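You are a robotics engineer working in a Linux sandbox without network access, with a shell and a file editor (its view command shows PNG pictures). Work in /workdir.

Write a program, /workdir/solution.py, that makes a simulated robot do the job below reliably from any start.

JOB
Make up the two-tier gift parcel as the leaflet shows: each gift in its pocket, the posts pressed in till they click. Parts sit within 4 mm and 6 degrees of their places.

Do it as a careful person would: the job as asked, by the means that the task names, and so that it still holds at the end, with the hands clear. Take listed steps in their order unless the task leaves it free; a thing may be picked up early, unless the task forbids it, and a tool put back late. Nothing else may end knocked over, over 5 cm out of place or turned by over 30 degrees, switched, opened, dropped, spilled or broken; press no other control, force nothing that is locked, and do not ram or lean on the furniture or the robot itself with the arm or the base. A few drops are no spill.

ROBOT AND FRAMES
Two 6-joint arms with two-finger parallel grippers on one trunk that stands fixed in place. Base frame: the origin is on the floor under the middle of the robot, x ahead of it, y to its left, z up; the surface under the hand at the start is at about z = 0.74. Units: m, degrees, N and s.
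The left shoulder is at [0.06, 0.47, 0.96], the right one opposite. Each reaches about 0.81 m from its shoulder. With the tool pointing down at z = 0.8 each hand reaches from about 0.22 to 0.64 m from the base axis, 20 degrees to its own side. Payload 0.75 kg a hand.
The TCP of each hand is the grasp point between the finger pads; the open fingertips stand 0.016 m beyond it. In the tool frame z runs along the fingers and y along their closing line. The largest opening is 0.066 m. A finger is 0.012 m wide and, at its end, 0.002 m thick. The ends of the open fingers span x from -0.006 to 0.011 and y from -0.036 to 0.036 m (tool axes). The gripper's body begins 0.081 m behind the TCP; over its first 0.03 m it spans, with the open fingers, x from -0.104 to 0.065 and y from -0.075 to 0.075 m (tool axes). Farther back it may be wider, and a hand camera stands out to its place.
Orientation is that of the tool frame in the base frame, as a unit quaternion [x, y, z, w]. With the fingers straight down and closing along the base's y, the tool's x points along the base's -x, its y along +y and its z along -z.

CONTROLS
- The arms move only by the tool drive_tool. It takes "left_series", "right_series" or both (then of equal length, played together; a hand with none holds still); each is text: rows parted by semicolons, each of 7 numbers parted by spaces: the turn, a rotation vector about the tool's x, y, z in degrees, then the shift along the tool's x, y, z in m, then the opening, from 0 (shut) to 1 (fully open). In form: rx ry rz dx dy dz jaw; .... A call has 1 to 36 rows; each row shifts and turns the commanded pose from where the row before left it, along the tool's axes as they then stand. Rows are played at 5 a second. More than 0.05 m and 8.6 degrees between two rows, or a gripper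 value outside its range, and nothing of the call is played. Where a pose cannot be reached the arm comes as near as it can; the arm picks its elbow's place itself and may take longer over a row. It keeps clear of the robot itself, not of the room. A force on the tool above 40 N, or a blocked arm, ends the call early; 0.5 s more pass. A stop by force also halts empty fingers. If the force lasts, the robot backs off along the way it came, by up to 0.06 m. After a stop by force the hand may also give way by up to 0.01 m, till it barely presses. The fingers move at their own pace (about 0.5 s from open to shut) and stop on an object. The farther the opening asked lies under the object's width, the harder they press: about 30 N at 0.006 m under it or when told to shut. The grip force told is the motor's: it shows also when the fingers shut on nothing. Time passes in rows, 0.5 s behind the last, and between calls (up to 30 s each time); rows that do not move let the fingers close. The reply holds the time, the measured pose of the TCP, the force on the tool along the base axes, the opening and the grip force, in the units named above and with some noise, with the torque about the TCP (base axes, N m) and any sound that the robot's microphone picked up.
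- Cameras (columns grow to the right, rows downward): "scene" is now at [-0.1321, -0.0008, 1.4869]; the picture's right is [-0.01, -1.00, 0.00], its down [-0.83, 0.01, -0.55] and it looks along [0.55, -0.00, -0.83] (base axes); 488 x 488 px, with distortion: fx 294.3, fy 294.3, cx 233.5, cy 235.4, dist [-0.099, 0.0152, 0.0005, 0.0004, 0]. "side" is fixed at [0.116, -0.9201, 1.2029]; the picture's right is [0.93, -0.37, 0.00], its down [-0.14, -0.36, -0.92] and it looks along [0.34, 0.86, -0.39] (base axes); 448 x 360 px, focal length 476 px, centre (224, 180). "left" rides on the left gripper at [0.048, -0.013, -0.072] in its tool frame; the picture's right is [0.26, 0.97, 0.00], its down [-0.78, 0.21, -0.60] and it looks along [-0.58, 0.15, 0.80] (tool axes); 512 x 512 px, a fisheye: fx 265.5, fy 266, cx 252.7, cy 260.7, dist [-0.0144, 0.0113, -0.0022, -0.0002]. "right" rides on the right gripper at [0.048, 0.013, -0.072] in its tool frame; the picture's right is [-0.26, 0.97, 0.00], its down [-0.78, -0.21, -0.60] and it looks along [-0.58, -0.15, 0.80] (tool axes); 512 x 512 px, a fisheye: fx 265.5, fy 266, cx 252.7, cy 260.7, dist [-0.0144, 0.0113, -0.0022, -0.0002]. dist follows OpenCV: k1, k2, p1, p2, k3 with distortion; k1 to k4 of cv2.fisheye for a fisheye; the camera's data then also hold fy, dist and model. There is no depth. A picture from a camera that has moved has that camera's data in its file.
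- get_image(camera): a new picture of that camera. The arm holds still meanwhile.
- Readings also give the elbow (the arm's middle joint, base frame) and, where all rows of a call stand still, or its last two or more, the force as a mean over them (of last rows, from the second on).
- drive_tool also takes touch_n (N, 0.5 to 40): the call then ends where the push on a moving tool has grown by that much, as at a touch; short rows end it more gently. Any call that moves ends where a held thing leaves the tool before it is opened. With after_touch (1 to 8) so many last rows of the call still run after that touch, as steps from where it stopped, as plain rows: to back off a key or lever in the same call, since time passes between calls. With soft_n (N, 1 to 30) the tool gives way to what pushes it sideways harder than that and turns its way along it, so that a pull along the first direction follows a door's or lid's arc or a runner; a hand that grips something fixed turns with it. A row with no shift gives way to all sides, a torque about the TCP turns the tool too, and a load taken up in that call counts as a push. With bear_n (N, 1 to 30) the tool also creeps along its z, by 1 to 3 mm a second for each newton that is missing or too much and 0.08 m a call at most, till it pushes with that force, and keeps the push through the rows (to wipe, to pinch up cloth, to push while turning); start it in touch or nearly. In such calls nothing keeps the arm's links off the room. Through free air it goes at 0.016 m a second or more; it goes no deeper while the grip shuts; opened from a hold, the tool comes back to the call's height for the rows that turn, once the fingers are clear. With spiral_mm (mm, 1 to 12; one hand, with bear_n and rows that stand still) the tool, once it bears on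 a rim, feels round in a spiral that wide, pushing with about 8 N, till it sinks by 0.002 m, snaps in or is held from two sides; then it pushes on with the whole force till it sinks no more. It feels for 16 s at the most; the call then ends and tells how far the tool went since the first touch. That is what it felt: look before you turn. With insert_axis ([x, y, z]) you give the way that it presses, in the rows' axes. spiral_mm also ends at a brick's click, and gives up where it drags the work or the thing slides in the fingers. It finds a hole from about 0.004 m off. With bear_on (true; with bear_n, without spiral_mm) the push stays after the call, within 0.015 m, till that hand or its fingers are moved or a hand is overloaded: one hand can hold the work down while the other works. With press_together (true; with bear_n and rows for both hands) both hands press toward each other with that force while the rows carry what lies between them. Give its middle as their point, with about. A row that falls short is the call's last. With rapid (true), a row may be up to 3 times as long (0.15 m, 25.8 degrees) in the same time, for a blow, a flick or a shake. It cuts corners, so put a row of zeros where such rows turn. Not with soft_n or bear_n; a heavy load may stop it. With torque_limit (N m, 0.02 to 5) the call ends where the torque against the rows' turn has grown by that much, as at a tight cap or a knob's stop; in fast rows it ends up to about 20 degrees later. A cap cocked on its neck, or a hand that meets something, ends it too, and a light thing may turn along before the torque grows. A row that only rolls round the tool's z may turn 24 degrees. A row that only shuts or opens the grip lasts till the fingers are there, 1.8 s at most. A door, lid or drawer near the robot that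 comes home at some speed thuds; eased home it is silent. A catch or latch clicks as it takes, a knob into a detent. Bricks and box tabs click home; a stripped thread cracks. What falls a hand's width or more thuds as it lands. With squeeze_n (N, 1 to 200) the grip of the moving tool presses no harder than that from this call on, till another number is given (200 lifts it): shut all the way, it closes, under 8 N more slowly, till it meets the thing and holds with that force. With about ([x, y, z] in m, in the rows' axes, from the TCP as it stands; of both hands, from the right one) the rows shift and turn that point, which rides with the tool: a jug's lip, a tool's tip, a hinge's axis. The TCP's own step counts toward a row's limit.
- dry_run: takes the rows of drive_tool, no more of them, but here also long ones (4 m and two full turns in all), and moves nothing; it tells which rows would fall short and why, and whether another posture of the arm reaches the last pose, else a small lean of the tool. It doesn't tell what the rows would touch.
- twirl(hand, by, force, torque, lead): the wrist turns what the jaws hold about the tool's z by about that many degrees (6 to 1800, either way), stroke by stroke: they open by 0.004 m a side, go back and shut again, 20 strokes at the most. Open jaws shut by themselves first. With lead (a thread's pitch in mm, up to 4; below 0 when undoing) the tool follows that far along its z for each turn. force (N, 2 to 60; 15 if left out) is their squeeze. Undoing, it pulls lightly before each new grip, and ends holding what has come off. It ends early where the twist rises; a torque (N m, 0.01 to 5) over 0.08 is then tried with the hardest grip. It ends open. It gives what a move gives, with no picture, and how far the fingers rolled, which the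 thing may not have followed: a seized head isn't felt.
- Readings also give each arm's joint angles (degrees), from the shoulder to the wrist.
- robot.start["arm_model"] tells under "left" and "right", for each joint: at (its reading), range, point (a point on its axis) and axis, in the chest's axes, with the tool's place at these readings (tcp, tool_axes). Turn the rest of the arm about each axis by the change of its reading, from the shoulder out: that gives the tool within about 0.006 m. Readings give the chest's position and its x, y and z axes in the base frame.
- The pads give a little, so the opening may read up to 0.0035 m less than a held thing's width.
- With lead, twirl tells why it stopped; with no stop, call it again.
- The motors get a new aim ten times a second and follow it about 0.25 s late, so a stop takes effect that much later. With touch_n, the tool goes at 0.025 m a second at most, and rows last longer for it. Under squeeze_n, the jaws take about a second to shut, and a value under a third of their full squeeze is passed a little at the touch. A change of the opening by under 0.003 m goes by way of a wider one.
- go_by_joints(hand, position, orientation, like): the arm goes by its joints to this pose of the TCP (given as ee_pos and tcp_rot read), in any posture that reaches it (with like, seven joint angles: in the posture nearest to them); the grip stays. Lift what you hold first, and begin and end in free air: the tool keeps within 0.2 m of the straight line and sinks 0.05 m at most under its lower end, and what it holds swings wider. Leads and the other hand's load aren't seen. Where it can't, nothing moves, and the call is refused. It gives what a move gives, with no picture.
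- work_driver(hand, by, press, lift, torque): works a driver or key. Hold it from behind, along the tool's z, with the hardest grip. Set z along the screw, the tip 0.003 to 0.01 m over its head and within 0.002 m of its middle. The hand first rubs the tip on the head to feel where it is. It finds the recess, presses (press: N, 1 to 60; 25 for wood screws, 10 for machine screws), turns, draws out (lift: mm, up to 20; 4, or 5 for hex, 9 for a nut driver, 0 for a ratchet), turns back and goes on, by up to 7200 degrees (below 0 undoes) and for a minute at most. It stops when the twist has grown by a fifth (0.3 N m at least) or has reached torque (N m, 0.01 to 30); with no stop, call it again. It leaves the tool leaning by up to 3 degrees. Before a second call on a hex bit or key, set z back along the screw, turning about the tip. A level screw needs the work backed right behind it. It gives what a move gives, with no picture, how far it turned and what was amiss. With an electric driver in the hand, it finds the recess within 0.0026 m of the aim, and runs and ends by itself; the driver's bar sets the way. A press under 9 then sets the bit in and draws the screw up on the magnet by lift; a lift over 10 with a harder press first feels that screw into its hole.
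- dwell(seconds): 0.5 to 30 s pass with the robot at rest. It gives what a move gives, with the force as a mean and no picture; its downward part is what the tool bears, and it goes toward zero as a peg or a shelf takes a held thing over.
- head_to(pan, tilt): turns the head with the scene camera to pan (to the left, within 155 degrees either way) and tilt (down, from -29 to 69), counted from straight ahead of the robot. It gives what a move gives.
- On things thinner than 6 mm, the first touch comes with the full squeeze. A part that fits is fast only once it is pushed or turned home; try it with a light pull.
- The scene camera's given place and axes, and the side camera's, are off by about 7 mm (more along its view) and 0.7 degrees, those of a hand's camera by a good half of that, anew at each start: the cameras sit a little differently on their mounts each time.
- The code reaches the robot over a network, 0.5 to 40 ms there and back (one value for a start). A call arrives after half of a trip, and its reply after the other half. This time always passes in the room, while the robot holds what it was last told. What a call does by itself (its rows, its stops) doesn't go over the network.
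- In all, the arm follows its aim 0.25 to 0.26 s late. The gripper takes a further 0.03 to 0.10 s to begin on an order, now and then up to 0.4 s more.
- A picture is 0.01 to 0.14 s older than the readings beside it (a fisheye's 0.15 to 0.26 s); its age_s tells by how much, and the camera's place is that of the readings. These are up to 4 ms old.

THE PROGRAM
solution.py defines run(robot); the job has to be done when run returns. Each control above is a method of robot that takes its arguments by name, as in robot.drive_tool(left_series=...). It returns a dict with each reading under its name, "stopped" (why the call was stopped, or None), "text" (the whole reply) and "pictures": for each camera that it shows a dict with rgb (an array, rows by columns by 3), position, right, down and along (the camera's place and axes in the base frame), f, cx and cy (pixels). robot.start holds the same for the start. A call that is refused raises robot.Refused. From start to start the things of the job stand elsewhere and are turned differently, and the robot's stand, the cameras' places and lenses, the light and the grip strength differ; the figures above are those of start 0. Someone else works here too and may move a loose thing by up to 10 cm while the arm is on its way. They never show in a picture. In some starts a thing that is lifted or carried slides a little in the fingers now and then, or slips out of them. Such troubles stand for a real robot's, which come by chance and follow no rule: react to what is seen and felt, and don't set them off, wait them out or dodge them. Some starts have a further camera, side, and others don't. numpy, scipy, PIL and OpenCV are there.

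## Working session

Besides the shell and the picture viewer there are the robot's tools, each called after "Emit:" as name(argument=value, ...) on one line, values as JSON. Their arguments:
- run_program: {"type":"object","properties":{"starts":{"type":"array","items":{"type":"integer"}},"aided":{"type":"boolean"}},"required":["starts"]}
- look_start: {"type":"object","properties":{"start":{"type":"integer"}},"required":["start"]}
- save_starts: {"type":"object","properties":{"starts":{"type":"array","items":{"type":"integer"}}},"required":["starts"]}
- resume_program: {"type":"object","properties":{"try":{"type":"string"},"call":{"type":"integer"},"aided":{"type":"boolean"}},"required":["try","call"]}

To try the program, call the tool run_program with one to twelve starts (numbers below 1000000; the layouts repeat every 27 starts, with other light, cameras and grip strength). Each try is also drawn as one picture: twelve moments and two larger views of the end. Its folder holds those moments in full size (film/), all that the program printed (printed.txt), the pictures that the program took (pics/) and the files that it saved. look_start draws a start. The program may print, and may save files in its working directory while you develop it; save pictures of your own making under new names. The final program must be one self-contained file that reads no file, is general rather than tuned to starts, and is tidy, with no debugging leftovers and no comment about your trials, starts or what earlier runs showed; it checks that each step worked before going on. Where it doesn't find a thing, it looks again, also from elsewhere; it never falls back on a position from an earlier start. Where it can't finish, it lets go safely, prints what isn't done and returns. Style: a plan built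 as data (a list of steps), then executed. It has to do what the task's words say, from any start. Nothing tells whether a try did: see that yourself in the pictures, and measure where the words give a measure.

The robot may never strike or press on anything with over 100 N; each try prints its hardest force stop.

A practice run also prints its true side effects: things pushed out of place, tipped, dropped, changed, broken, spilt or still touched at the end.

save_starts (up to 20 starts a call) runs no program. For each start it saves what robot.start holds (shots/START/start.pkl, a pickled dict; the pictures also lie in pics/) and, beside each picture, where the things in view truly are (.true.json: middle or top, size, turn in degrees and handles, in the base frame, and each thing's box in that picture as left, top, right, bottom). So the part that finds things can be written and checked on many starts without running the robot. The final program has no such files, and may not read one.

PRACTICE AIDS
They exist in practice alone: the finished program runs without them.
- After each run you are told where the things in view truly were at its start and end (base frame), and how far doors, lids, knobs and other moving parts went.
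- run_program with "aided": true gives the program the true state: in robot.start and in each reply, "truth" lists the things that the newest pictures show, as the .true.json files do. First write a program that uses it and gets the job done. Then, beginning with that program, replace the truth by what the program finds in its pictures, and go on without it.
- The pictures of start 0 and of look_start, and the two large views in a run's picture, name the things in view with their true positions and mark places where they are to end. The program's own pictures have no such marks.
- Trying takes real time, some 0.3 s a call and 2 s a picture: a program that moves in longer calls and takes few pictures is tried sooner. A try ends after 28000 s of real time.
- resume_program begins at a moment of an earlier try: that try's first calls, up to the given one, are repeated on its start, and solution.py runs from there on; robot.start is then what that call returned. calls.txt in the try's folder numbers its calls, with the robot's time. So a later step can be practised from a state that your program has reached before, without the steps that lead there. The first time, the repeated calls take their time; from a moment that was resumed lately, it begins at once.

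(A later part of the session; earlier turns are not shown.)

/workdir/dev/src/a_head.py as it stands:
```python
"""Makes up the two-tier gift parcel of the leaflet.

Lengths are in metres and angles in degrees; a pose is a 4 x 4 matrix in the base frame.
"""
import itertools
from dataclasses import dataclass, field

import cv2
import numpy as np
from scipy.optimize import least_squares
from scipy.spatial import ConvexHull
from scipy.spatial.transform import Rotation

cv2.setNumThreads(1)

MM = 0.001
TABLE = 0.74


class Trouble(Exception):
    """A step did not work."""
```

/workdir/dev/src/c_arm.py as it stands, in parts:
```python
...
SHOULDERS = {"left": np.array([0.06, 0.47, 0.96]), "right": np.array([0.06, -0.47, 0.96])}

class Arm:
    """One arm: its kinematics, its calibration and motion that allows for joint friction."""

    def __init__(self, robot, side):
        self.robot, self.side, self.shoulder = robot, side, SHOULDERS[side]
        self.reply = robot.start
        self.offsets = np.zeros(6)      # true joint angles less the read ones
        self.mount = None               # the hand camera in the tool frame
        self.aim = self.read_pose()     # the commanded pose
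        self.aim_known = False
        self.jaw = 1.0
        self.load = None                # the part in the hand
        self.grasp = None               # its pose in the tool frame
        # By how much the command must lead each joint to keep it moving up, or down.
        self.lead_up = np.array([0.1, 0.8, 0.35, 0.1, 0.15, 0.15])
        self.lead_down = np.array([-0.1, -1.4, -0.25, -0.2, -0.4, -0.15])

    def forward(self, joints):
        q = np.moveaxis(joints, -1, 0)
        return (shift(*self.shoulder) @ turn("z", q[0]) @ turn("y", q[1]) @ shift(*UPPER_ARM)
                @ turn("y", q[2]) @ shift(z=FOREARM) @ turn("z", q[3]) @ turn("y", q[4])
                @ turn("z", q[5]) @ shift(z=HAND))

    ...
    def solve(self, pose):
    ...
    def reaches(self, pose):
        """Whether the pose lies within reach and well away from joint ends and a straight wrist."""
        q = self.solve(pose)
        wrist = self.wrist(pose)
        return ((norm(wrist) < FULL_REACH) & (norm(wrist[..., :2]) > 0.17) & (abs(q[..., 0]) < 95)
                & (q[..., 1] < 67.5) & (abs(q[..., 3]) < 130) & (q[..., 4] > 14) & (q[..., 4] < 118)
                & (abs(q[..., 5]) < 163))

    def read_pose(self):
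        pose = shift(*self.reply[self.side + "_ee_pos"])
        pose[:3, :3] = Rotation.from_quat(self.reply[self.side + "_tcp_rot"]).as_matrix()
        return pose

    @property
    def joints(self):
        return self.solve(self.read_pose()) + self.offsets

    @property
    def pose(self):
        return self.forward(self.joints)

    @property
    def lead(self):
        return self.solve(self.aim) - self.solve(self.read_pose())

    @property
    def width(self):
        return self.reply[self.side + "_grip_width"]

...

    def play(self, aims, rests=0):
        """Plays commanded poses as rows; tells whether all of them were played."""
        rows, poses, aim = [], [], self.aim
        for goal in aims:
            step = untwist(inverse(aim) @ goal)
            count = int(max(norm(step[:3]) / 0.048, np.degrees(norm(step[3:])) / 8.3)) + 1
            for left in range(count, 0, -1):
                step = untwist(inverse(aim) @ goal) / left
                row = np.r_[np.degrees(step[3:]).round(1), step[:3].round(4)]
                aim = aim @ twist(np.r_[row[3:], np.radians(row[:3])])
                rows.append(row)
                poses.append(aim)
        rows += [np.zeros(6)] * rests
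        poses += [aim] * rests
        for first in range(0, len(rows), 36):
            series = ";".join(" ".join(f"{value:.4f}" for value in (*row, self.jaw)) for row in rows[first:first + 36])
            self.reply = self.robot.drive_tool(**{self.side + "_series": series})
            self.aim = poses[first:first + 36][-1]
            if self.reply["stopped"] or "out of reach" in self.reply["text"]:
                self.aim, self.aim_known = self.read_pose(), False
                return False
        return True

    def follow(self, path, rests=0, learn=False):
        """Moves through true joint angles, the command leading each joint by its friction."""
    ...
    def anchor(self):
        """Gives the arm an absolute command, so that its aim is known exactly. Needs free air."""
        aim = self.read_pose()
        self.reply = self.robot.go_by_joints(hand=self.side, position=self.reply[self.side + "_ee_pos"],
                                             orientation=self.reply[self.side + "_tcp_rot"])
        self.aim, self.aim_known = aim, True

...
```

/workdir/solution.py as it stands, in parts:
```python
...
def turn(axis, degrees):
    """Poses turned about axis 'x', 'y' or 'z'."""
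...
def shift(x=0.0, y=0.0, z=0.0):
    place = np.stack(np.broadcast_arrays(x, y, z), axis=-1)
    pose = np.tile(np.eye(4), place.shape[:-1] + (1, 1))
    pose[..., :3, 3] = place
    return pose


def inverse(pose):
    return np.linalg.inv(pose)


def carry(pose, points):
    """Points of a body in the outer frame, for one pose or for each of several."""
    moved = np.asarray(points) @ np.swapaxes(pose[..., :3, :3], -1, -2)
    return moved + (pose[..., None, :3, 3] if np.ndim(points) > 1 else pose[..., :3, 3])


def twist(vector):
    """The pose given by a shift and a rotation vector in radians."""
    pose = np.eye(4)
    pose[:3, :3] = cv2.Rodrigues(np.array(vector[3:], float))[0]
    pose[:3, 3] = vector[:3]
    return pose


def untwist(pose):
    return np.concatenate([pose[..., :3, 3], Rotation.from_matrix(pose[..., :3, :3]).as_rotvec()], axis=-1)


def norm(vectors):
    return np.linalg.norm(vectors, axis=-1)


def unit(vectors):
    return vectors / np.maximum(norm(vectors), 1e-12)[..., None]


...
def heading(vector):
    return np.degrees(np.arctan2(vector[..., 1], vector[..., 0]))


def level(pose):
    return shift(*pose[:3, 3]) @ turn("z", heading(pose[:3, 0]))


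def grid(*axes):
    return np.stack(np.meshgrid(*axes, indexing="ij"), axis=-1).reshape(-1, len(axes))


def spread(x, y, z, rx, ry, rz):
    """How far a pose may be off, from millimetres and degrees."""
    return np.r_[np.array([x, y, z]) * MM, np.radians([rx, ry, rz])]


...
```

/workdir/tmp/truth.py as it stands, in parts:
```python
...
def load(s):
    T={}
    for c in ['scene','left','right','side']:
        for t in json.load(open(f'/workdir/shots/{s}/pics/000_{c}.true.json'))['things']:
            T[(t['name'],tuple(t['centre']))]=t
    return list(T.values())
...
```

```bash
cd /workdir/dev/src; python3 - <<'EOF'
s=open('c_arm.py').read()
s=s.replace('''class Arm:
    """One arm: its kinematics, its calibration and motion that allows for joint friction."""

    def __init__(self, robot, side):
        self.robot, self.side, self.shoulder = robot, side, SHOULDERS[side]
        self.reply = robot.start
        self.offsets = np.zeros(6)      # true joint angles less the read ones
        self.mount = None               # the hand camera in the tool frame
        self.aim = self.read_pose()     # the commanded pose
''','''class Link:
    """The robot, with its newest readings."""

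    def __init__(self, robot):
        self.robot, self.reply = robot, robot.start

    def call(self, control, **arguments):
        self.reply = getattr(self.robot, control)(**arguments)

    def picture(self, camera):
        return self.robot.get_image(camera=camera)["pictures"][camera]


def camera_pose(picture):
    pose = shift(*picture["position"])
    pose[:3, :3] = Rotation.from_matrix(np.c_[picture["right"], picture["down"], picture["along"]]).as_matrix()
    return pose


class Arm:
    """One arm: its kinematics, its calibration and motion that allows for joint friction."""

    def __init__(self, link, side):
        self.link, self.side, self.shoulder = link, side, SHOULDERS[side]
        self.offsets = np.zeros(6)      # true joint angles less the read ones
        self.told_mount = inverse(self.read_pose()) @ camera_pose(self.reply["pictures"][side])
        self.mount = self.told_mount    # the hand camera in the tool frame
        self.aim = self.read_pose()     # the commanded pose
''')
s=s.replace("[0.1, 0.8, 0.35, 0.1, 0.15, 0.15]","[0.1, -0.15, 0.06, 0.1, 0.4, 0.3]").replace("[-0.1, -1.4, -0.25, -0.2, -0.4, -0.15]","[-0.1, -2.5, -1.0, -0.2, -0.35, -0.3]")
s=s.replace('''    @property
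    def joints(self):''','''    @property
    def reply(self):
        return self.link.reply

    @property
    def joints(self):''')
s=s.replace('''self.reply = self.robot.drive_tool(**{self.side + "_series": series})''','''self.link.call("drive_tool", **{self.side + "_series": series}, **options)''')
s=s.replace("def play(self, aims, rests=0):","def play(self, aims, rests=0, **options):")
s=s.replace('''        self.reply = self.robot.go_by_joints(hand=self.side, position=self.reply[self.side + "_ee_pos"],
                                             orientation=self.reply[self.side + "_tcp_rot"])''','''        self.link.call("go_by_joints", hand=self.side, position=self.reply[self.side + "_ee_pos"],
                       orientation=self.reply[self.side + "_tcp_rot"])''')
open('c_arm.py','w').write(s)
EOF
cat > d_shapes.py <<'EOF'

# ---------------------------------------------------------------- shapes, given in millimetres

def block(xs, ys, zs):
    return grid(xs, ys, zs) * MM


def ring(radius, count):
    angles = (np.arange(count) + 0.5) * 2 * np.pi / count
    return radius * np.c_[np.cos(angles), np.sin(angles), np.zeros(count)]


def drum(radius, low, high, sides=16):
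    return np.vstack([ring(radius, sides) + [0, 0, z] for z in (low, high)]) * MM


def pierces(planes, eye, points, margin=0.0, beyond=1.0):
    """Whether the sight lines to the points pass through a convex piece."""
    start = planes[:, :3] @ eye + planes[:, 3] - margin
    slope = (points - eye) @ planes[:, :3].T
    crossing = -start / np.where(abs(slope) < 1e-12, 1e-12, slope)
    enter = np.where(slope < 0, crossing, 0).max(-1)
    leave = np.where(slope < 0, beyond, crossing).min(-1)
    return np.maximum(enter, 0) < np.minimum(leave, beyond)


class Solid:
    """A body made of convex pieces, each given by its corners."""

    def __init__(self, *pieces, pitch=3 * MM):
        self.pieces, self.corners, self.planes, samples = pieces, np.vstack(pieces), [], []
        for index, corners in enumerate(pieces):
            hull = ConvexHull(corners)
            self.planes.append(np.unique(hull.equations.round(7), axis=0))
            for face, neighbours in enumerate(hull.neighbors):
                for other in neighbours[neighbours > face]:
                    normals = hull.equations[[face, other], :3]
                    if normals[0] @ normals[1] < 0.9999:
                        a, b = corners[np.intersect1d(hull.simplices[face], hull.simplices[other])]
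                        count = max(1, round(norm(b - a) / pitch))
                        samples += [np.r_[a + (b - a) * (k + 0.5) / count, unit(b - a), normals.ravel(), index]
                                    for k in range(count)]
        self.points, self.tangents, self.one_side, self.other_side, piece = np.split(np.array(samples), [3, 6, 9, 12], 1)
        self.piece = piece[:, 0].astype(int)

    def hides(self, eye, points, margin):
        return np.any([pierces(planes, eye, points, margin) for planes in self.planes], axis=0)

    def outline(self, eye):
        """Points on the silhouette, with tangents, outward directions and the piece of each."""
        sight = eye - self.points
        rim = np.flatnonzero((sight * self.one_side).sum(1) * (sight * self.other_side).sum(1) < 0)
        for index, planes in enumerate(self.planes):
            rim = rim[(self.piece[rim] == index) | ~pierces(planes, eye, self.points[rim], -0.1 * MM, beyond=9.0)]
        return self.points[rim], self.tangents[rim], (self.one_side + self.other_side)[rim], self.piece[rim]


def finger(side):
    """The tip and the root of a finger of the shut hand."""
    sections = [block(xs, side * np.array(ys), [z]) for xs, ys, z in (
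        ((-1.5, 8), (0, 3.1), 15.6), ((-16, 16), (0, 19), -20), ((-30, 30), (0, 29), -47), ((-24, 24), (0, 29), -70))]
    return Solid(np.vstack(sections[:2]), np.vstack(sections[1:]))


FINGERS = {side: finger(side) for side in (-1, 1)}
RAIL = Solid(block((-38, 25), (-78, 78), (-100, -68)), pitch=6 * MM)


class FingerTips:
    """The edges of the open fingertips as the hand's own camera sees them."""

    EDGES = (((8.0, 3.1, 15.6), (15.1, 18.9, -20), (0, 1, 0.5), 14),
             ((8.0, 0, 15.6), (-1.5, 0, 15.6), (0, 0, 1), 6),
             ((-1.5, 0, 15.6), (-14.7, 3.7, -20), (-1, -1, 0), 14))

    def __init__(self, width):
        self.width = width

    def outline(self, eye):
        rows = [np.array([(point + [0, self.width / 2 / MM, 0]) * MM, unit(np.subtract(b, a)), out]) * [1, side, 1]
                for side in (-1, 1) for a, b, out, count in self.EDGES
                for point in np.linspace(a, b, count + 4)[2:-2]]
        return *np.swapaxes(rows, 0, 1), np.zeros(len(rows), int)

    def contrast(self, view, profiles, kinds):
        return np.abs(across(profiles).mean(-1)), profiles[:, :-4].max(-1) < 125


@dataclass(frozen=True)
class Hollow:
    """A pocket or a hole in a tray; it is round unless it has a second half width."""
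    x: float
    y: float
    half_x: float
    half_y: float = 0.0

    @property
    def shows_floor(self):
        return (self.half_y or self.half_x) > 10

    def holds(self, points, margin=0.0):
        away = abs(points[:, :2] / MM - [self.x, self.y])
        if self.half_y:
            return (away < np.add([self.half_x, self.half_y], margin)).all(1)
        return norm(away) < self.half_x + margin

    def rim(self):
        """Points on the rim, and the directions into the hollow."""
        if self.half_y:
            halves, points, inward = np.array([self.half_x, self.half_y, 0]), [], []
            for axis, side in itertools.product((0, 1), (-1, 1)):
                count = int(min(halves[1 - axis] / 2.5, 20))
                for along in np.linspace(-0.85, 0.85, count) if count > 1 else [0]:
                    points.append(halves * (side * np.eye(3)[axis] + along * np.eye(3)[1 - axis]))
                    inward.append(-side * np.eye(3)[axis])
        else:
            points = ring(self.half_x, 32 if self.shows_floor else 12)
            inward = -unit(points)
        return (np.array(points) + [self.x, self.y, 0]) * MM, np.array(inward)


class TrayShape:
    """A rattan tray with a green insert; the origin is the middle of the insert's top."""

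    TO_FLOOR, TO_SHADE, TO_RATTAN = range(3)

    def __init__(self, half_x, half_y, foot, depth, hollows):
        self.insert, self.hollows = Hollow(0, 0, half_x, half_y), hollows
        self.foot, self.depth = foot * MM, depth * MM
        xs, ys, zs = np.array([half_x, half_x + 7]), np.array([half_y, half_y + 7]), (-foot, 32 - foot)
        self.solid = Solid(block((-half_x, half_x), (-half_y, half_y), (-foot, 0)),
                           *(block(side * xs, (-ys[1], ys[1]), zs) for side in (-1, 1)),
                           *(block((-xs[1], xs[1]), side * ys, zs) for side in (-1, 1)), pitch=12 * MM)
        self.rims = {hollow: hollow.rim() for hollow in (self.insert, *hollows)}

    def outline(self, eye):
        def at_height(points, z):
            return points + (eye - points) * ((z - points[:, 2]) / (eye[2] - points[:, 2]))[:, None]

        points, inward = self.rims[self.insert]
        edges = [(points, -inward, self.TO_RATTAN)]
        for hollow in self.hollows:
            points, inward = self.rims[hollow]
            if hollow.shows_floor:
                floor = points - [0, 0, self.depth]
                over_floor = hollow.holds(at_height(points, -self.depth), -1.5)
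                over_wall = ((eye - points) * inward).sum(1) > 0.2 * eye[2]
                in_sight = hollow.holds(at_height(floor, 0), -3)
                edges += [(points[over_floor], inward[over_floor], self.TO_FLOOR),
                          (points[over_wall], inward[over_wall], self.TO_SHADE),
                          (floor[in_sight], inward[in_sight], self.TO_FLOOR)]
            else:
                edges.append((points, inward, self.TO_SHADE))
        points, outward = np.vstack([edge[0] for edge in edges]), np.vstack([edge[1] for edge in edges])
        kinds = np.concatenate([np.full(len(edge[0]), edge[2]) for edge in edges])
        seen = self.insert.holds(at_height(points, 8 * MM), -2.5)
        return points[seen], np.cross(outward[seen], [0, 0, 1]), outward[seen], kinds[seen]

    def contrast(self, view, profiles, kinds):
        change, to_shade = across(profiles), (kinds == self.TO_SHADE)[:, None]
        return (np.where(to_shade, -change[..., 1], change[..., 0]),
                np.where(to_shade, greenness(profiles[:, :-4]), 1.0))

    def pattern(self, eye, pitch):
        """Points in the plane of the insert, with 1 where green is seen and -1 where it is not."""
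        xs, ys = (np.arange(-n, n + 1) * pitch for n in (int((self.insert.half_x + 15) * MM / pitch),
                                                         int((self.insert.half_y + 15) * MM / pitch)))
        points = grid(xs, ys, [0.0])
        below = points + (points - eye) * self.depth / eye[2]
        green = self.insert.holds(points)
        for hollow in self.hollows:
            if hollow.shows_floor:
                green &= ~(hollow.holds(points) & hollow.holds(below))
        return points, np.where(green, 1.0, -1.0)


CARTON_POCKETS = [Hollow(x, 35, 29.2, 18.2) for x in (-66, 0, 66)]
JAR_POCKETS = [Hollow(x, -48, 23.2) for x in (-90, -30, 30, 90)]
POST_HOLES = [Hollow(x, y, 4.6) for x in (-112, 112) for y in (7, 63)]
LARGE_TRAY = TrayShape(128, 83, 21, 15.1, CARTON_POCKETS + JAR_POCKETS + POST_HOLES)

SWEET_POCKETS = [Hollow(x, 11.9, 15.1, 15.1) for x in (-76, -38, 0, 38, 76)]
PEG_HOLES = [Hollow(x, y, 4.2) for x in (-112, 112) for y in (-28, 28)]
ARCH_HOLES = [Hollow(x, 0, 5.2) for x in (-112, 112)]
SLOT = Hollow(0, -30, 35.6, 2)
SMALL_TRAY = TrayShape(127.2, 45.3, 19, 13.1, SWEET_POCKETS + PEG_HOLES + ARCH_HOLES + [SLOT])

EOF
cat > e_vision.py <<'EOF'

# ---------------------------------------------------------------- pictures

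def across(profiles):
    """The change of colour over two pixels along profiles sampled every half pixel."""
    return profiles[:, 4:] - profiles[:, :-4]


def greenness(rgb):
    red, green, blue = np.moveaxis(rgb, -1, 0)
    return np.clip(((green - red) / (green + 10) - 0.1) / 0.12, 0, 1) * (green > blue)


def sample(image, pixels):
    flat = pixels.reshape(-1, 2).astype(np.float32)
    padded = np.pad(flat, ((0, 1024 - len(flat) % 1024), (0, 0))).reshape(-1, 1024, 2)
    values = cv2.remap(image, padded, None, cv2.INTER_LINEAR).reshape(-1, *image.shape[2:])
    return values[:len(flat)].reshape(pixels.shape[:-1] + image.shape[2:]).astype(np.float32)


class View:
    """A picture and the place of its camera."""

    def __init__(self, picture, arm=None):
        self.rgb = cv2.GaussianBlur(picture["rgb"], (0, 0), 0.6)
        self.focal = np.array([picture["f"], picture.get("fy", picture["f"])])
        self.centre = np.array([picture["cx"], picture["cy"]])
        self.bend = picture.get("dist", np.zeros(4))
        self.fisheye = picture.get("model") == "fisheye"
        self.pose, self.tool = camera_pose(picture), None
        if arm:
            self.joints, self.width = arm.solve(self.pose @ inverse(arm.told_mount)), arm.width
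            self.attach(arm)

    def attach(self, arm):
        """Places the camera by the arm's calibration."""
        self.tool = arm.forward(self.joints + arm.offsets)
        self.pose = self.tool @ arm.mount

    @property
    def eye(self):
        return self.pose[:3, 3]

    def project(self, points):
        local = (points - self.eye) @ self.pose[:3, :3]
        aside = np.hypot(local[..., 0], local[..., 1]) + 1e-12
        angle = np.arctan2(aside, local[..., 2])
        radius = np.minimum(angle, 1.6) if self.fisheye else np.tan(np.minimum(angle, 1.0))
        terms = self.bend[3::-1] if self.fisheye else self.bend[1::-1]
        radius = radius * np.polyval([*terms, 1.0], radius ** 2)
        return local[..., :2] * (radius / aside)[..., None] * self.focal + self.centre

    def frames(self, pixels):
        inside = ((pixels > 3) & (pixels < np.array(self.rgb.shape[1::-1]) - 4)).all(-1)
        return inside & (norm((pixels - self.centre) / self.focal) < 1.04) if self.fisheye else inside

    def own_hand(self):
        """The pieces of the hand that carries the camera, with their poses."""
        if self.tool is None:
            return []
        return [(RAIL, self.tool)] + [(solid, self.tool @ shift(y=side * self.width / 2))
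                                      for side, solid in FINGERS.items()]

    def sees(self, points, bodies):
        seen = self.frames(self.project(points))
        for solid, pose in bodies:
            back = inverse(pose)
            seen[seen] = ~solid.hides(carry(back, self.eye), carry(back, points[seen]), 1.2 * MM)
        return seen


@dataclass
class Fit:
    pose: np.ndarray
    information: np.ndarray     # about a twist at the pose's origin, along the axes that the fit was given
    matched: int                # edge points that lie where the pose puts them
    expected: int               # edge points in sight

    @property
    def quality(self):
        return self.matched / (self.expected + 10)


def find_edges(view, shape, pose, reach, bodies):
    """Seeks the shape's outline near where the pose puts it: model points, pixels, normals and weights."""
    points, tangents, outward, kinds = shape.outline(carry(inverse(pose), view.eye))
    seen = view.sees(carry(pose, points), bodies)
    points, tangents, outward, kinds = points[seen], tangents[seen], outward[seen], kinds[seen]
    pixels, along, out = view.project(carry(pose, np.array([points, points + 1e-4 * tangents, points + 1e-4 * outward])))
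    normals = unit((along - pixels)[:, ::-1] * [-1, 1])
    normals *= np.sign(((out - pixels) * normals).sum(1))[:, None]
    steps = np.arange(-reach - 3, reach + 3.1, 0.5)
    strength, trust = shape.contrast(view, sample(view.rgb, pixels[:, None] + normals[:, None] * steps[:, None]), kinds)
    before, middle, after, steps = strength[:, 3:-5], strength[:, 4:-4], strength[:, 5:-3], steps[6:-6]
    merit = (middle >= before) * (middle >= after) * (middle > 6) * np.sqrt(abs(middle)) * trust[:, 4:-4]
    best = np.arange(len(points)), (merit * np.exp(-0.3 * (steps / reach) ** 2)).argmax(1)
    curve = np.minimum(before[best] - 2 * middle[best] + after[best], -1e-6)
    away = steps[best[1]] + 0.25 * (before[best] - after[best]) / curve
    weights = np.clip(merit[best] / 4, 0, 1)
    return points, pixels + normals * np.where(weights > 0, away, 0)[:, None], normals, weights


def fit(shape, guess, views, doubt, reaches=(7, 4, 2, 2), bodies=(), axes=np.eye(4), hand_hides=True):
    """Fits a pose to the edges in the views. The guess is off by about `doubt` along the given axes."""
    frame = axes.copy()
    frame[:3, 3] = guess[:3, 3]
    change, pose = np.zeros(6), guess
    for reach in reaches:
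        edges = [find_edges(view, shape, pose, reach, [*bodies, *(view.own_hand() if hand_hides else ())])
                 for view in views]
        weights = np.concatenate([edge[3] for edge in edges])
        misses, slopes = [], []
        for view, (points, found, normals, _) in zip(views, edges):
            places = carry(pose, points)
            moved = (view.project(places + np.r_[np.zeros((1, 3)), frame[:3, :3].T * 1e-5][:, None]) * normals).sum(-1)
            slope = (moved[1:] - moved[0]).T / 1e-5
            slopes.append(np.c_[slope, np.cross((places - pose[:3, 3]) @ frame[:3, :3], slope)])
            misses.append((found * normals).sum(1) - moved[0])
        misses, slopes, step = np.concatenate(misses), np.vstack(slopes), np.zeros(6)
        for scale in reach / np.array([1.5, 2, 3, 4, 4, 4]):
            left = misses - slopes @ step
            weighted = slopes.T * weights / (scale ** 2 + left ** 2)
            information = weighted @ slopes
            step = np.linalg.solve(information + np.diag(doubt ** -2.0), weighted @ misses - change / doubt ** 2)
        change = change + step
        pose = frame @ twist(change) @ inverse(frame) @ guess
    return Fit(pose, information, int((weights[abs(left) < 1.0] > 0.25).sum()), len(weights))

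EOF
cat > ../calib.py <<'EOF'

# ---------------------------------------------------------------- trays and calibration

BLIND_HEIGHT = 0.93         # nothing on the near half of the table stands as high as this
PARKED = {"left": np.array([5.0, -20, 105, 0, 90, 0]), "right": np.array([-5.0, -20, 105, 0, 90, 0])}
HAND_BODY = np.vstack([RAIL.points, Solid(block((-108, -38), (-25, 25), (-135, -85)),
                                          block((25, 68), (-34, 34), (-105, -58)),
                                          drum(45, -240, -105, 12), pitch=8 * MM).points])


def green_vote(view, points):
    """1 where the view shows green, -1 where it shows something else, 0 where it shows nothing."""
    return (2 * greenness(sample(view.rgb, view.project(points))) - 1) * view.sees(points, view.own_hand())


def spot_tray(view, shape, height):
    """The level pose at which a tray best explains the green in a view."""
    pitch = 3 * MM
    xs, ys = np.arange(0.1, 0.85, pitch), np.arange(-0.8, 0.45, pitch)
    votes = green_vote(view, grid(xs, ys, [height])).reshape(len(xs), len(ys)).astype(np.float32)
    points, signs = shape.pattern(np.array([0, 0, 9.0]), pitch / 2)
    half, best = int(norm(points).max() / pitch) + 1, (-np.inf, None)
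    for yaw in range(0, 360, 4):
        cells = np.round(carry(turn("z", yaw), points)[:, :2] / pitch).astype(int) + half
        template = np.zeros((2 * half + 1,) * 2, np.float32)
        template[tuple(cells.T)] = signs
        _, score, _, (j, i) = cv2.minMaxLoc(cv2.filter2D(votes, -1, template, borderType=cv2.BORDER_CONSTANT))
        best = max(best, (score / abs(template).sum(), shift(xs[i], ys[j], height) @ turn("z", yaw)), key=first)
    fits = [fit(shape, best[1] @ turn("z", flip), [view], spread(8, 8, 5, 0.7, 0.7, 4), (3, 2, 2)) for flip in (0, 180)]
    return max(fits, key=lambda found: found.matched)


def first(pair):
    return pair[0]


def sight_tray(view, shape, pose):
    """Fits a tray in a view whose camera may point some degrees off."""
    points, signs = shape.pattern(carry(inverse(pose), view.eye), 6 * MM)
    seen = view.sees(carry(pose, points), view.own_hand())
    green = cv2.GaussianBlur(2 * greenness(view.rgb.astype(np.float32)) - 1, (0, 0), 3)
    swing = grid(np.arange(-10.5, 10.6, 1.5), np.arange(-10.5, 10.6, 1.5), (-4, 0, 4)).T
    poses = view.pose @ turn("x", swing[0]) @ turn("y", swing[1]) @ turn("z", swing[2]) @ inverse(view.pose) @ pose
    scores = sample(green, view.project(carry(poses, points[seen]))) @ signs[seen]
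    return fit(shape, poses[scores.argmax()], [view], spread(30, 30, 30, 8, 8, 8), (8, 6, 4, 2, 2))


def viewpoints(arm, target, distances, tilts=(0, 15, 30, 45, 60), sways=(-25, 0, 25), rolls=(-60, -30, 0, 30, 60)):
    """Reachable poses in which the fingers point at the target."""
    distance, tilt, sway, roll = grid(distances, tilts, sways, rolls).T
    poses = (shift(*target) @ turn("z", heading(target - arm.shoulder)) @ turn("y", 180 - tilt)
             @ turn("x", sway) @ turn("z", roll) @ shift(z=-distance))
    return poses[arm.reaches(poses)]


def varied(joints, count):
    """A few of the postures, as unlike each other as can be."""
    scaled = joints / (joints.std(0) + 3)
    chosen = [norm(scaled - scaled.mean(0)).argmin()]
    while len(chosen) < min(count, len(joints)):
        chosen.append(norm(scaled[:, None] - scaled[chosen]).min(1).argmax())
    return joints[chosen]


def calibrate_mount(arm, views):
    """Finds the camera's place on the hand from the edges of the fingertips."""
    steady = copy.copy(views[0])
    steady.rgb = np.mean([view.rgb for view in views], axis=0).astype(np.float32)
    steady.pose = arm.told_mount
    tips = FingerTips(np.mean([view.width for view in views]))
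    fits = [fit(tips, shift(*start), [steady], spread(5, 5, 7, 0.4, 0.4, 0.4), (14, 9, 5, 3, 2), hand_hides=False)
            for start in grid((-3, 3), (-3, 3), (-5, 5)) * MM]
    found = max(fits, key=lambda each: each.matched)
    arm.mount = inverse(found.pose) @ arm.told_mount
    return found


def calibrate_joints(arms, sightings, poses):
    """Finds the joints' offsets, and where the trays stand, from sightings (arm, view, tray, fit)."""
    trays, data = list(poses), []
    for arm, view, tray, found in sightings:
        scatter = inverse(found.information) + np.diag(spread(0.25, 0.25, 0.25, 0.05, 0.05, 0.05) ** 2)
        data.append((arms.index(arm), view.joints, trays.index(tray), arm.mount @ inverse(view.pose) @ found.pose,
                     np.linalg.cholesky(inverse(scatter)).T))
    which, joints, where, seen, weights = map(np.array, zip(*data))

    def placed(values):
        x, y, z, yaw = values[12:].reshape(-1, 4).T
        return shift(x * MM, y * MM, z * MM) @ np.array(list(poses.values())) @ turn("z", yaw)

    def misfit(values):
        tools = np.array([arm.forward(joints + offsets) for arm, offsets in zip(arms, values[:12].reshape(2, 6))])
        found, true = tools[which, np.arange(len(which))] @ seen, placed(values)[where]
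        errors = np.c_[found[:, :3, 3] - true[:, :3, 3], untwist(found @ inverse(true))[:, 3:]]
        return np.r_[(weights @ errors[..., None]).ravel(), values[:12] / np.tile([1, 1, 1, 3, 3, 3], 2),
                     values[12:] / np.tile([20, 20, 3, 5], len(trays))]

    values = least_squares(misfit, np.zeros(12 + 4 * len(trays))).x
    result = least_squares(misfit, values, loss="soft_l1", f_scale=2.0)
    for arm, offsets in zip(arms, result.x[:12].reshape(2, 6)):
        arm.offsets = offsets
    return dict(zip(trays, placed(result.x))), result

EOF
sed -i 's/^import itertools/import copy\nimport itertools/' a_head.py
cat > ../x1.py <<'EOF'

def swing(arm, joints):
    n=int(abs(joints-arm.joints).max()/7)+2
    path=np.linspace(arm.joints,joints,n+1)[1:]
    P=arm.forward(path); lift=np.clip(BLIND_HEIGHT-0.005-P[:,2,3],0,1)
    return arm.follow(arm.solve(shift(z=lift)@P),rests=2)

def startup(robot,LOG):
    link=Link(robot); arms=[Arm(link,s) for s in SHOULDERS]
    for a in arms: a.anchor(); swing(a,PARKED[a.side])
    link.call('head_to',pan=0,tilt=48)
    r=robot.get_image(camera='scene'); scene=View(r['pictures']['scene']); LOG['scene']=scene; LOG['truth']=r.get('truth')
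    poses={}
    for sh,h in((LARGE_TRAY,TABLE+LARGE_TRAY.foot),(SMALL_TRAY,TABLE+0.008+SMALL_TRAY.foot)):
        f=spot_tray(scene,sh,h); poses[sh]=level(f.pose); poses[sh][2,3]=h; print('spot',f.pose[:3,3],heading(f.pose[:3,0]),f.matched,f.expected)
    S=[]
    for a,jobs in((arms[1],((SMALL_TRAY,4),(LARGE_TRAY,6))),(arms[0],((LARGE_TRAY,8),))):
        V=[]
        for sh,n in jobs:
            P=viewpoints(a,poses[sh][:3,3],(0.18,0.23,0.28,0.33))
            P=P[(P[:,2,3]>BLIND_HEIGHT)&(carry(P,HAND_BODY)[...,2].min(1)>BLIND_HEIGHT)&(carry(P,HAND_BODY)[...,0].max(1)<0.68)]
            for q in varied(a.solve(P),n):
                swing(a,q); v=View(link.picture(a.side),a); V.append(v)
                f=sight_tray(v,sh,poses[sh]); print(a.side,len(P),q,f.matched,f.expected)
                if f.quality>0.5: S.append((a,v,sh,f))
        f=calibrate_mount(a,V); print('mount',untwist(f.pose)*[1000,1000,1000,57,57,57],f.matched,f.expected)
        LOG[a.side]=V
        if a is arms[1]: swing(a,PARKED[a.side])
    poses,res=calibrate_joints(arms,S,poses)
    print('cal',res.x,'rms',np.sqrt((res.fun**2).mean()),'sd',np.sqrt(np.diag(inverse(res.jac.T@res.jac))))
    for p in poses.values(): print(p[:3,3]*1000,heading(p[:3,0]))
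    print([(t['centre'],t['yaw']) for t in LOG['truth'] or [] if 'tray' in t['name']])
    for a in arms:
        for v in LOG[a.side]: v.attach(a)
    LOG['trays']=list(poses.values()); LOG['cal']=[(a.offsets,a.mount,a.told_mount) for a in arms]
    return link,arms,poses

def dump(LOG):
    import pickle
    c=lambda x:[c(y) for y in x] if isinstance(x,list) else dict(x.__dict__,isview=1) if isinstance(x,View) else x
    pickle.dump({k:c(v) for k,v in LOG.items()},open('log.pkl','wb'))
EOF
cat > ../x2.py <<'EOF'

def run(robot):
    import sys,time
    sys.stdout=open('out.txt','w',buffering=1)
    np.set_printoptions(precision=2,suppress=True,linewidth=200)
    LOG={}
    link,arms,poses=startup(robot,LOG)
    for a,T in((arms[0],[(.33,0.0),(.6,0.0),(.66,.25),(.48,.22),(.3,.22),(.3,.48),(.5,.48),(.68,.48)]),(arms[1],[(.5,-.45),(.55,-.33),(.5,-.2),(.58,-.05),(.33,-.05)])):
        LOG['s'+a.side]=[]
        for x,y in T:
            t=np.array([x,y,.76]); r=norm((t-a.shoulder)[:2])
            P=viewpoints(a,t,(0.23,),tilts=np.arange(np.clip((r-.3)*70,-10,30),60,5),sways=(0,),rolls=(0,))
            swing(a,a.solve(P[0])); LOG['s'+a.side].append(View(link.picture(a.side),a))
        swing(a,PARKED[a.side])
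    dump(LOG); print(link.reply['t'],time.process_time())
EOF
cd ..; cat src/[a-e]_*.py calib.py x1.py x2.py > ../solution.py; cd ..; python3 - <<'EOF'
import time,pickle
t=time.time()
from solution import *
print(time.time()-t)
np.set_printoptions(precision=2,suppress=True,linewidth=200)
for s in (3,10,12):
    st=pickle.load(open(f'shots/{s}/start.pkl','rb'))
    class R: start=st
    link=Link(R); arms=[Arm(link,k) for k in SHOULDERS]
    sc=View(st['pictures']['scene'])
    for sh,h in((SMALL_TRAY,.767),(LARGE_TRAY,.761)):
        t=time.time(); f=spot_tray(sc,sh,h); print(s,f.pose[:3,3],heading(f.pose[:3,0]),f.matched,f.expected,time.time()-t)
    for a in arms:
        v=View(st['pictures'][a.side],a); t=time.time(); g=sight_tray(v,LARGE_TRAY,f.pose); print(g.matched,g.expected,time.time()-t)
        g=calibrate_mount(a,[v]); print(untwist(g.pose)*[1000,1000,1000,57,57,57],g.matched,g.expected)
EOF
```

```text
0.43752193450927734
3 [0.46 0.08 0.77] 82.15673946990152 95 261 0.36165499687194824
3 [0.49 0.08 0.77] 82.79996705322309 350 361 0.3555922508239746
202 209 0.09720516204833984
[-3.56 -1.18 -2.81  0.02 -0.22 -0.2 ] 66 68
85 86 0.028187036514282227
[-0.52  3.82 -7.55 -0.01  0.28 -0.14] 64 68
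10 [ 0.33 -0.3   0.78] -89.9334538794341 243 283 0.3345980644226074
10 [0.43 0.01 0.77] -90.80804317219535 313 314 0.35736989974975586
287 296 0.08027052879333496
[-4.03 -5.28  1.64  0.29  0.06  0.02] 62 68
234 242 0.05774235725402832
[ 3.03  1.37 -5.45  0.13  0.03 -0.26] 66 68
12 [ 0.45 -0.21  0.76] -110.43908560452185 171 202 0.3239021301269531
12 [0.56 0.11 0.76] 170.67937855389488 323 374 0.3542766571044922
145 162 0.049437761306762695
[  9.61   1.64 -11.66  -0.53   0.21   0.84] 52 68
24 88 0.025634765625
[ 8.88  2.98 -4.58 -0.21 -0.05  0.23] 60 68
```

```bash
cd /workdir; python3 - <<'EOF'
s=open('dev/calib.py').read()
s=s.replace("def spot_tray(view, shape, height):","def spot_tray(view, shape, height, bodies):").replace("def green_vote(view, points):","def green_vote(view, points, bodies):").replace("view.sees(points, view.own_hand())","view.sees(points, view.own_hand() + bodies)").replace("grid(xs, ys, [height]))","grid(xs, ys, [height]), bodies)")
s=s.replace("spread(5, 5, 7, 0.4, 0.4, 0.4)","spread(8, 8, 12, 0.5, 0.5, 0.5)").replace("grid((-3, 3), (-3, 3), (-5, 5))","grid((-6, 0, 6), (-6, 0, 6), (-8, 0, 8))")
open('dev/calib.py','w').write(s)
s=open('dev/x1.py').read()
s=s.replace("spot_tray(scene,sh,h)","spot_tray(scene,sh,h,[(k.solid,p) for k,p in poses.items()])")
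open('dev/x1.py','w').write(s)
EOF
cd dev; cat src/[a-e]_*.py calib.py x1.py x2.py > ../solution.py; cd ..; python3 - <<'EOF'
import time,pickle
from solution import *
np.set_printoptions(precision=1,suppress=True,linewidth=200)
for s in range(27):
    st=pickle.load(open(f'shots/{s}/start.pkl','rb'))
    class R: start=st
    link=Link(R); arms=[Arm(link,k) for k in SHOULDERS]
    for a in arms:
        v=View(st['pictures'][a.side],a)
        g=calibrate_mount(a,[v]); print(untwist(g.pose)*[1000,1000,1000,57,57,57],g.matched,end='   ')
    print()
print(np.sqrt(np.diag(inverse(g.information)))*[1000,1000,1000,57,57,57])
EOF
```

```text
[-0.7  1.2  2.7  0.1  0.1  0.1] 68   [ 2.7 -3.5  2.9 -0.   0.2  0.2] 65   
[ 2.1  0.7  2.7 -0.2 -0.4 -0.2] 65   [ 4.4  0.2 -2.5  0.1  0.2  0.2] 66   
[-4.2 -3.3 -1.6  0.2 -0.2 -0. ] 67   [-1.   3.3 -0.7 -0.1  0.2 -0.2] 68   
[-3.6 -1.2 -2.8  0.  -0.2 -0.2] 66   [-0.5  3.8 -7.5 -0.   0.3 -0.1] 64   
[ 4.6  2.6 -1.2  0.3 -0.3 -0.1] 64   [-2.8  3.   6.9 -0.1  0.2  0.2] 66   
[-1.7 -2.8 -2.9  0.   0.3 -0.1] 66   [ 2.4 -0.7  2.5  0.3  0.2 -0.1] 65   
[-5.   0.6  2.  -0.1 -0.2 -0.2] 64   [ 4.7 -1.7 -5.5  0.2  0.2  0. ] 66   
[-0.3  2.3 -1.5  0.2 -0.2  0.2] 63   [-5.3 -4.8  3.3 -0.1 -0.2  0.2] 66   
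[-1.8 -4.1  1.9  0.2  0.2 -0.2] 62   [ 0.7  0.9  2.3 -0.1 -0.3 -0.3] 64   
[-5.6 -0.3  5.9  0.1  0.1 -0.1] 66   [-2.1 -2.6  6.9  0.   0.1 -0.4] 64   
[-4.  -5.3  1.7  0.3  0.1  0. ] 62   [ 3.   1.4 -5.4  0.1  0.  -0.3] 66   
[ 1.8  1.2 -0.5  0.4  0.5 -0.2] 65   [ 2.6  0.5 -2.3  0.2  0.2 -0.2] 66   
[ 10.8  -0.6 -16.   -0.4   0.3   0.3] 68   [ 8.9  3.  -4.6 -0.2 -0.   0.2] 61   
[ 0.6 -1.8 -4.1 -0.   0.   0.1] 66   [-3.7 -0.4  1.5  0.2  0.1 -0.3] 67   
[ 0.5 -2.   2.2  0.2 -0.1  0.1] 67   [ 7.3 -0.3 -4.7 -0.1  0.1 -0.2] 63   
[-5.8 -3.7  6.8 -0.1 -0.2  0.4] 61   [-2.  -2.7 -4.9  0.2  0.  -0. ] 65   
[ 2.1 -4.8 -1.9  0.2  0.1  0.2] 67   [ 4.1 -1.4 -4.5  0.   0.2  0.3] 67   
[-0.3  2.7  4.   0.3  0.1  0.2] 66   [ 2.3  1.4  0.2 -0.3  0.2  0.1] 64   
[ 1.5 -1.6 -1.6  0.   0.2 -0.2] 65   [-1.  -4.4  4.3  0.1  0.2  0. ] 66   
[ 0.   2.4 -0.   0.1  0.1  0.2] 66   [11.2  0.3 -8.1  0.3  0.1 -0. ] 65   
[-2.3 -6.2 -3.3 -0.1  0.1  0.4] 65   [ 7.   0.7 -4.   0.2  0.  -0.3] 68   
[ 0.4  0.4 -5.4  0.1  0.1 -0.2] 67   [-6.3 -2.7  4.8 -0.1 -0.4  0.1] 66   
[ 2.  -0.3 -6.4  0.2  0.2  0.1] 66   [-2.2  1.2 -0.5 -0.  -0.1  0.2] 65   
[-2.5 -3.3 -3.1  0.2 -0.  -0.1] 66   [-2.3 -2.4 -3.8  0.3  0.  -0.1] 63   
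[-1.5  2.9  1.9  0.4  0.3 -0.5] 67   [-0.3  1.  -0.3  0.   0.5 -0.3] 68   
[-0.4  0.7  0.6  0.5 -0.2 -0.1] 65   [-1.  -1.8  4.4  0.2 -0.   0.2] 62   
[ 2.9  5.  -4.1  0.1 -0.   0.3] 67   [ 5.9  3.5 -4.3 -0.5  0.   0.2] 67   
[0.  0.1 0.1 0.2 0.2 0.1]
```

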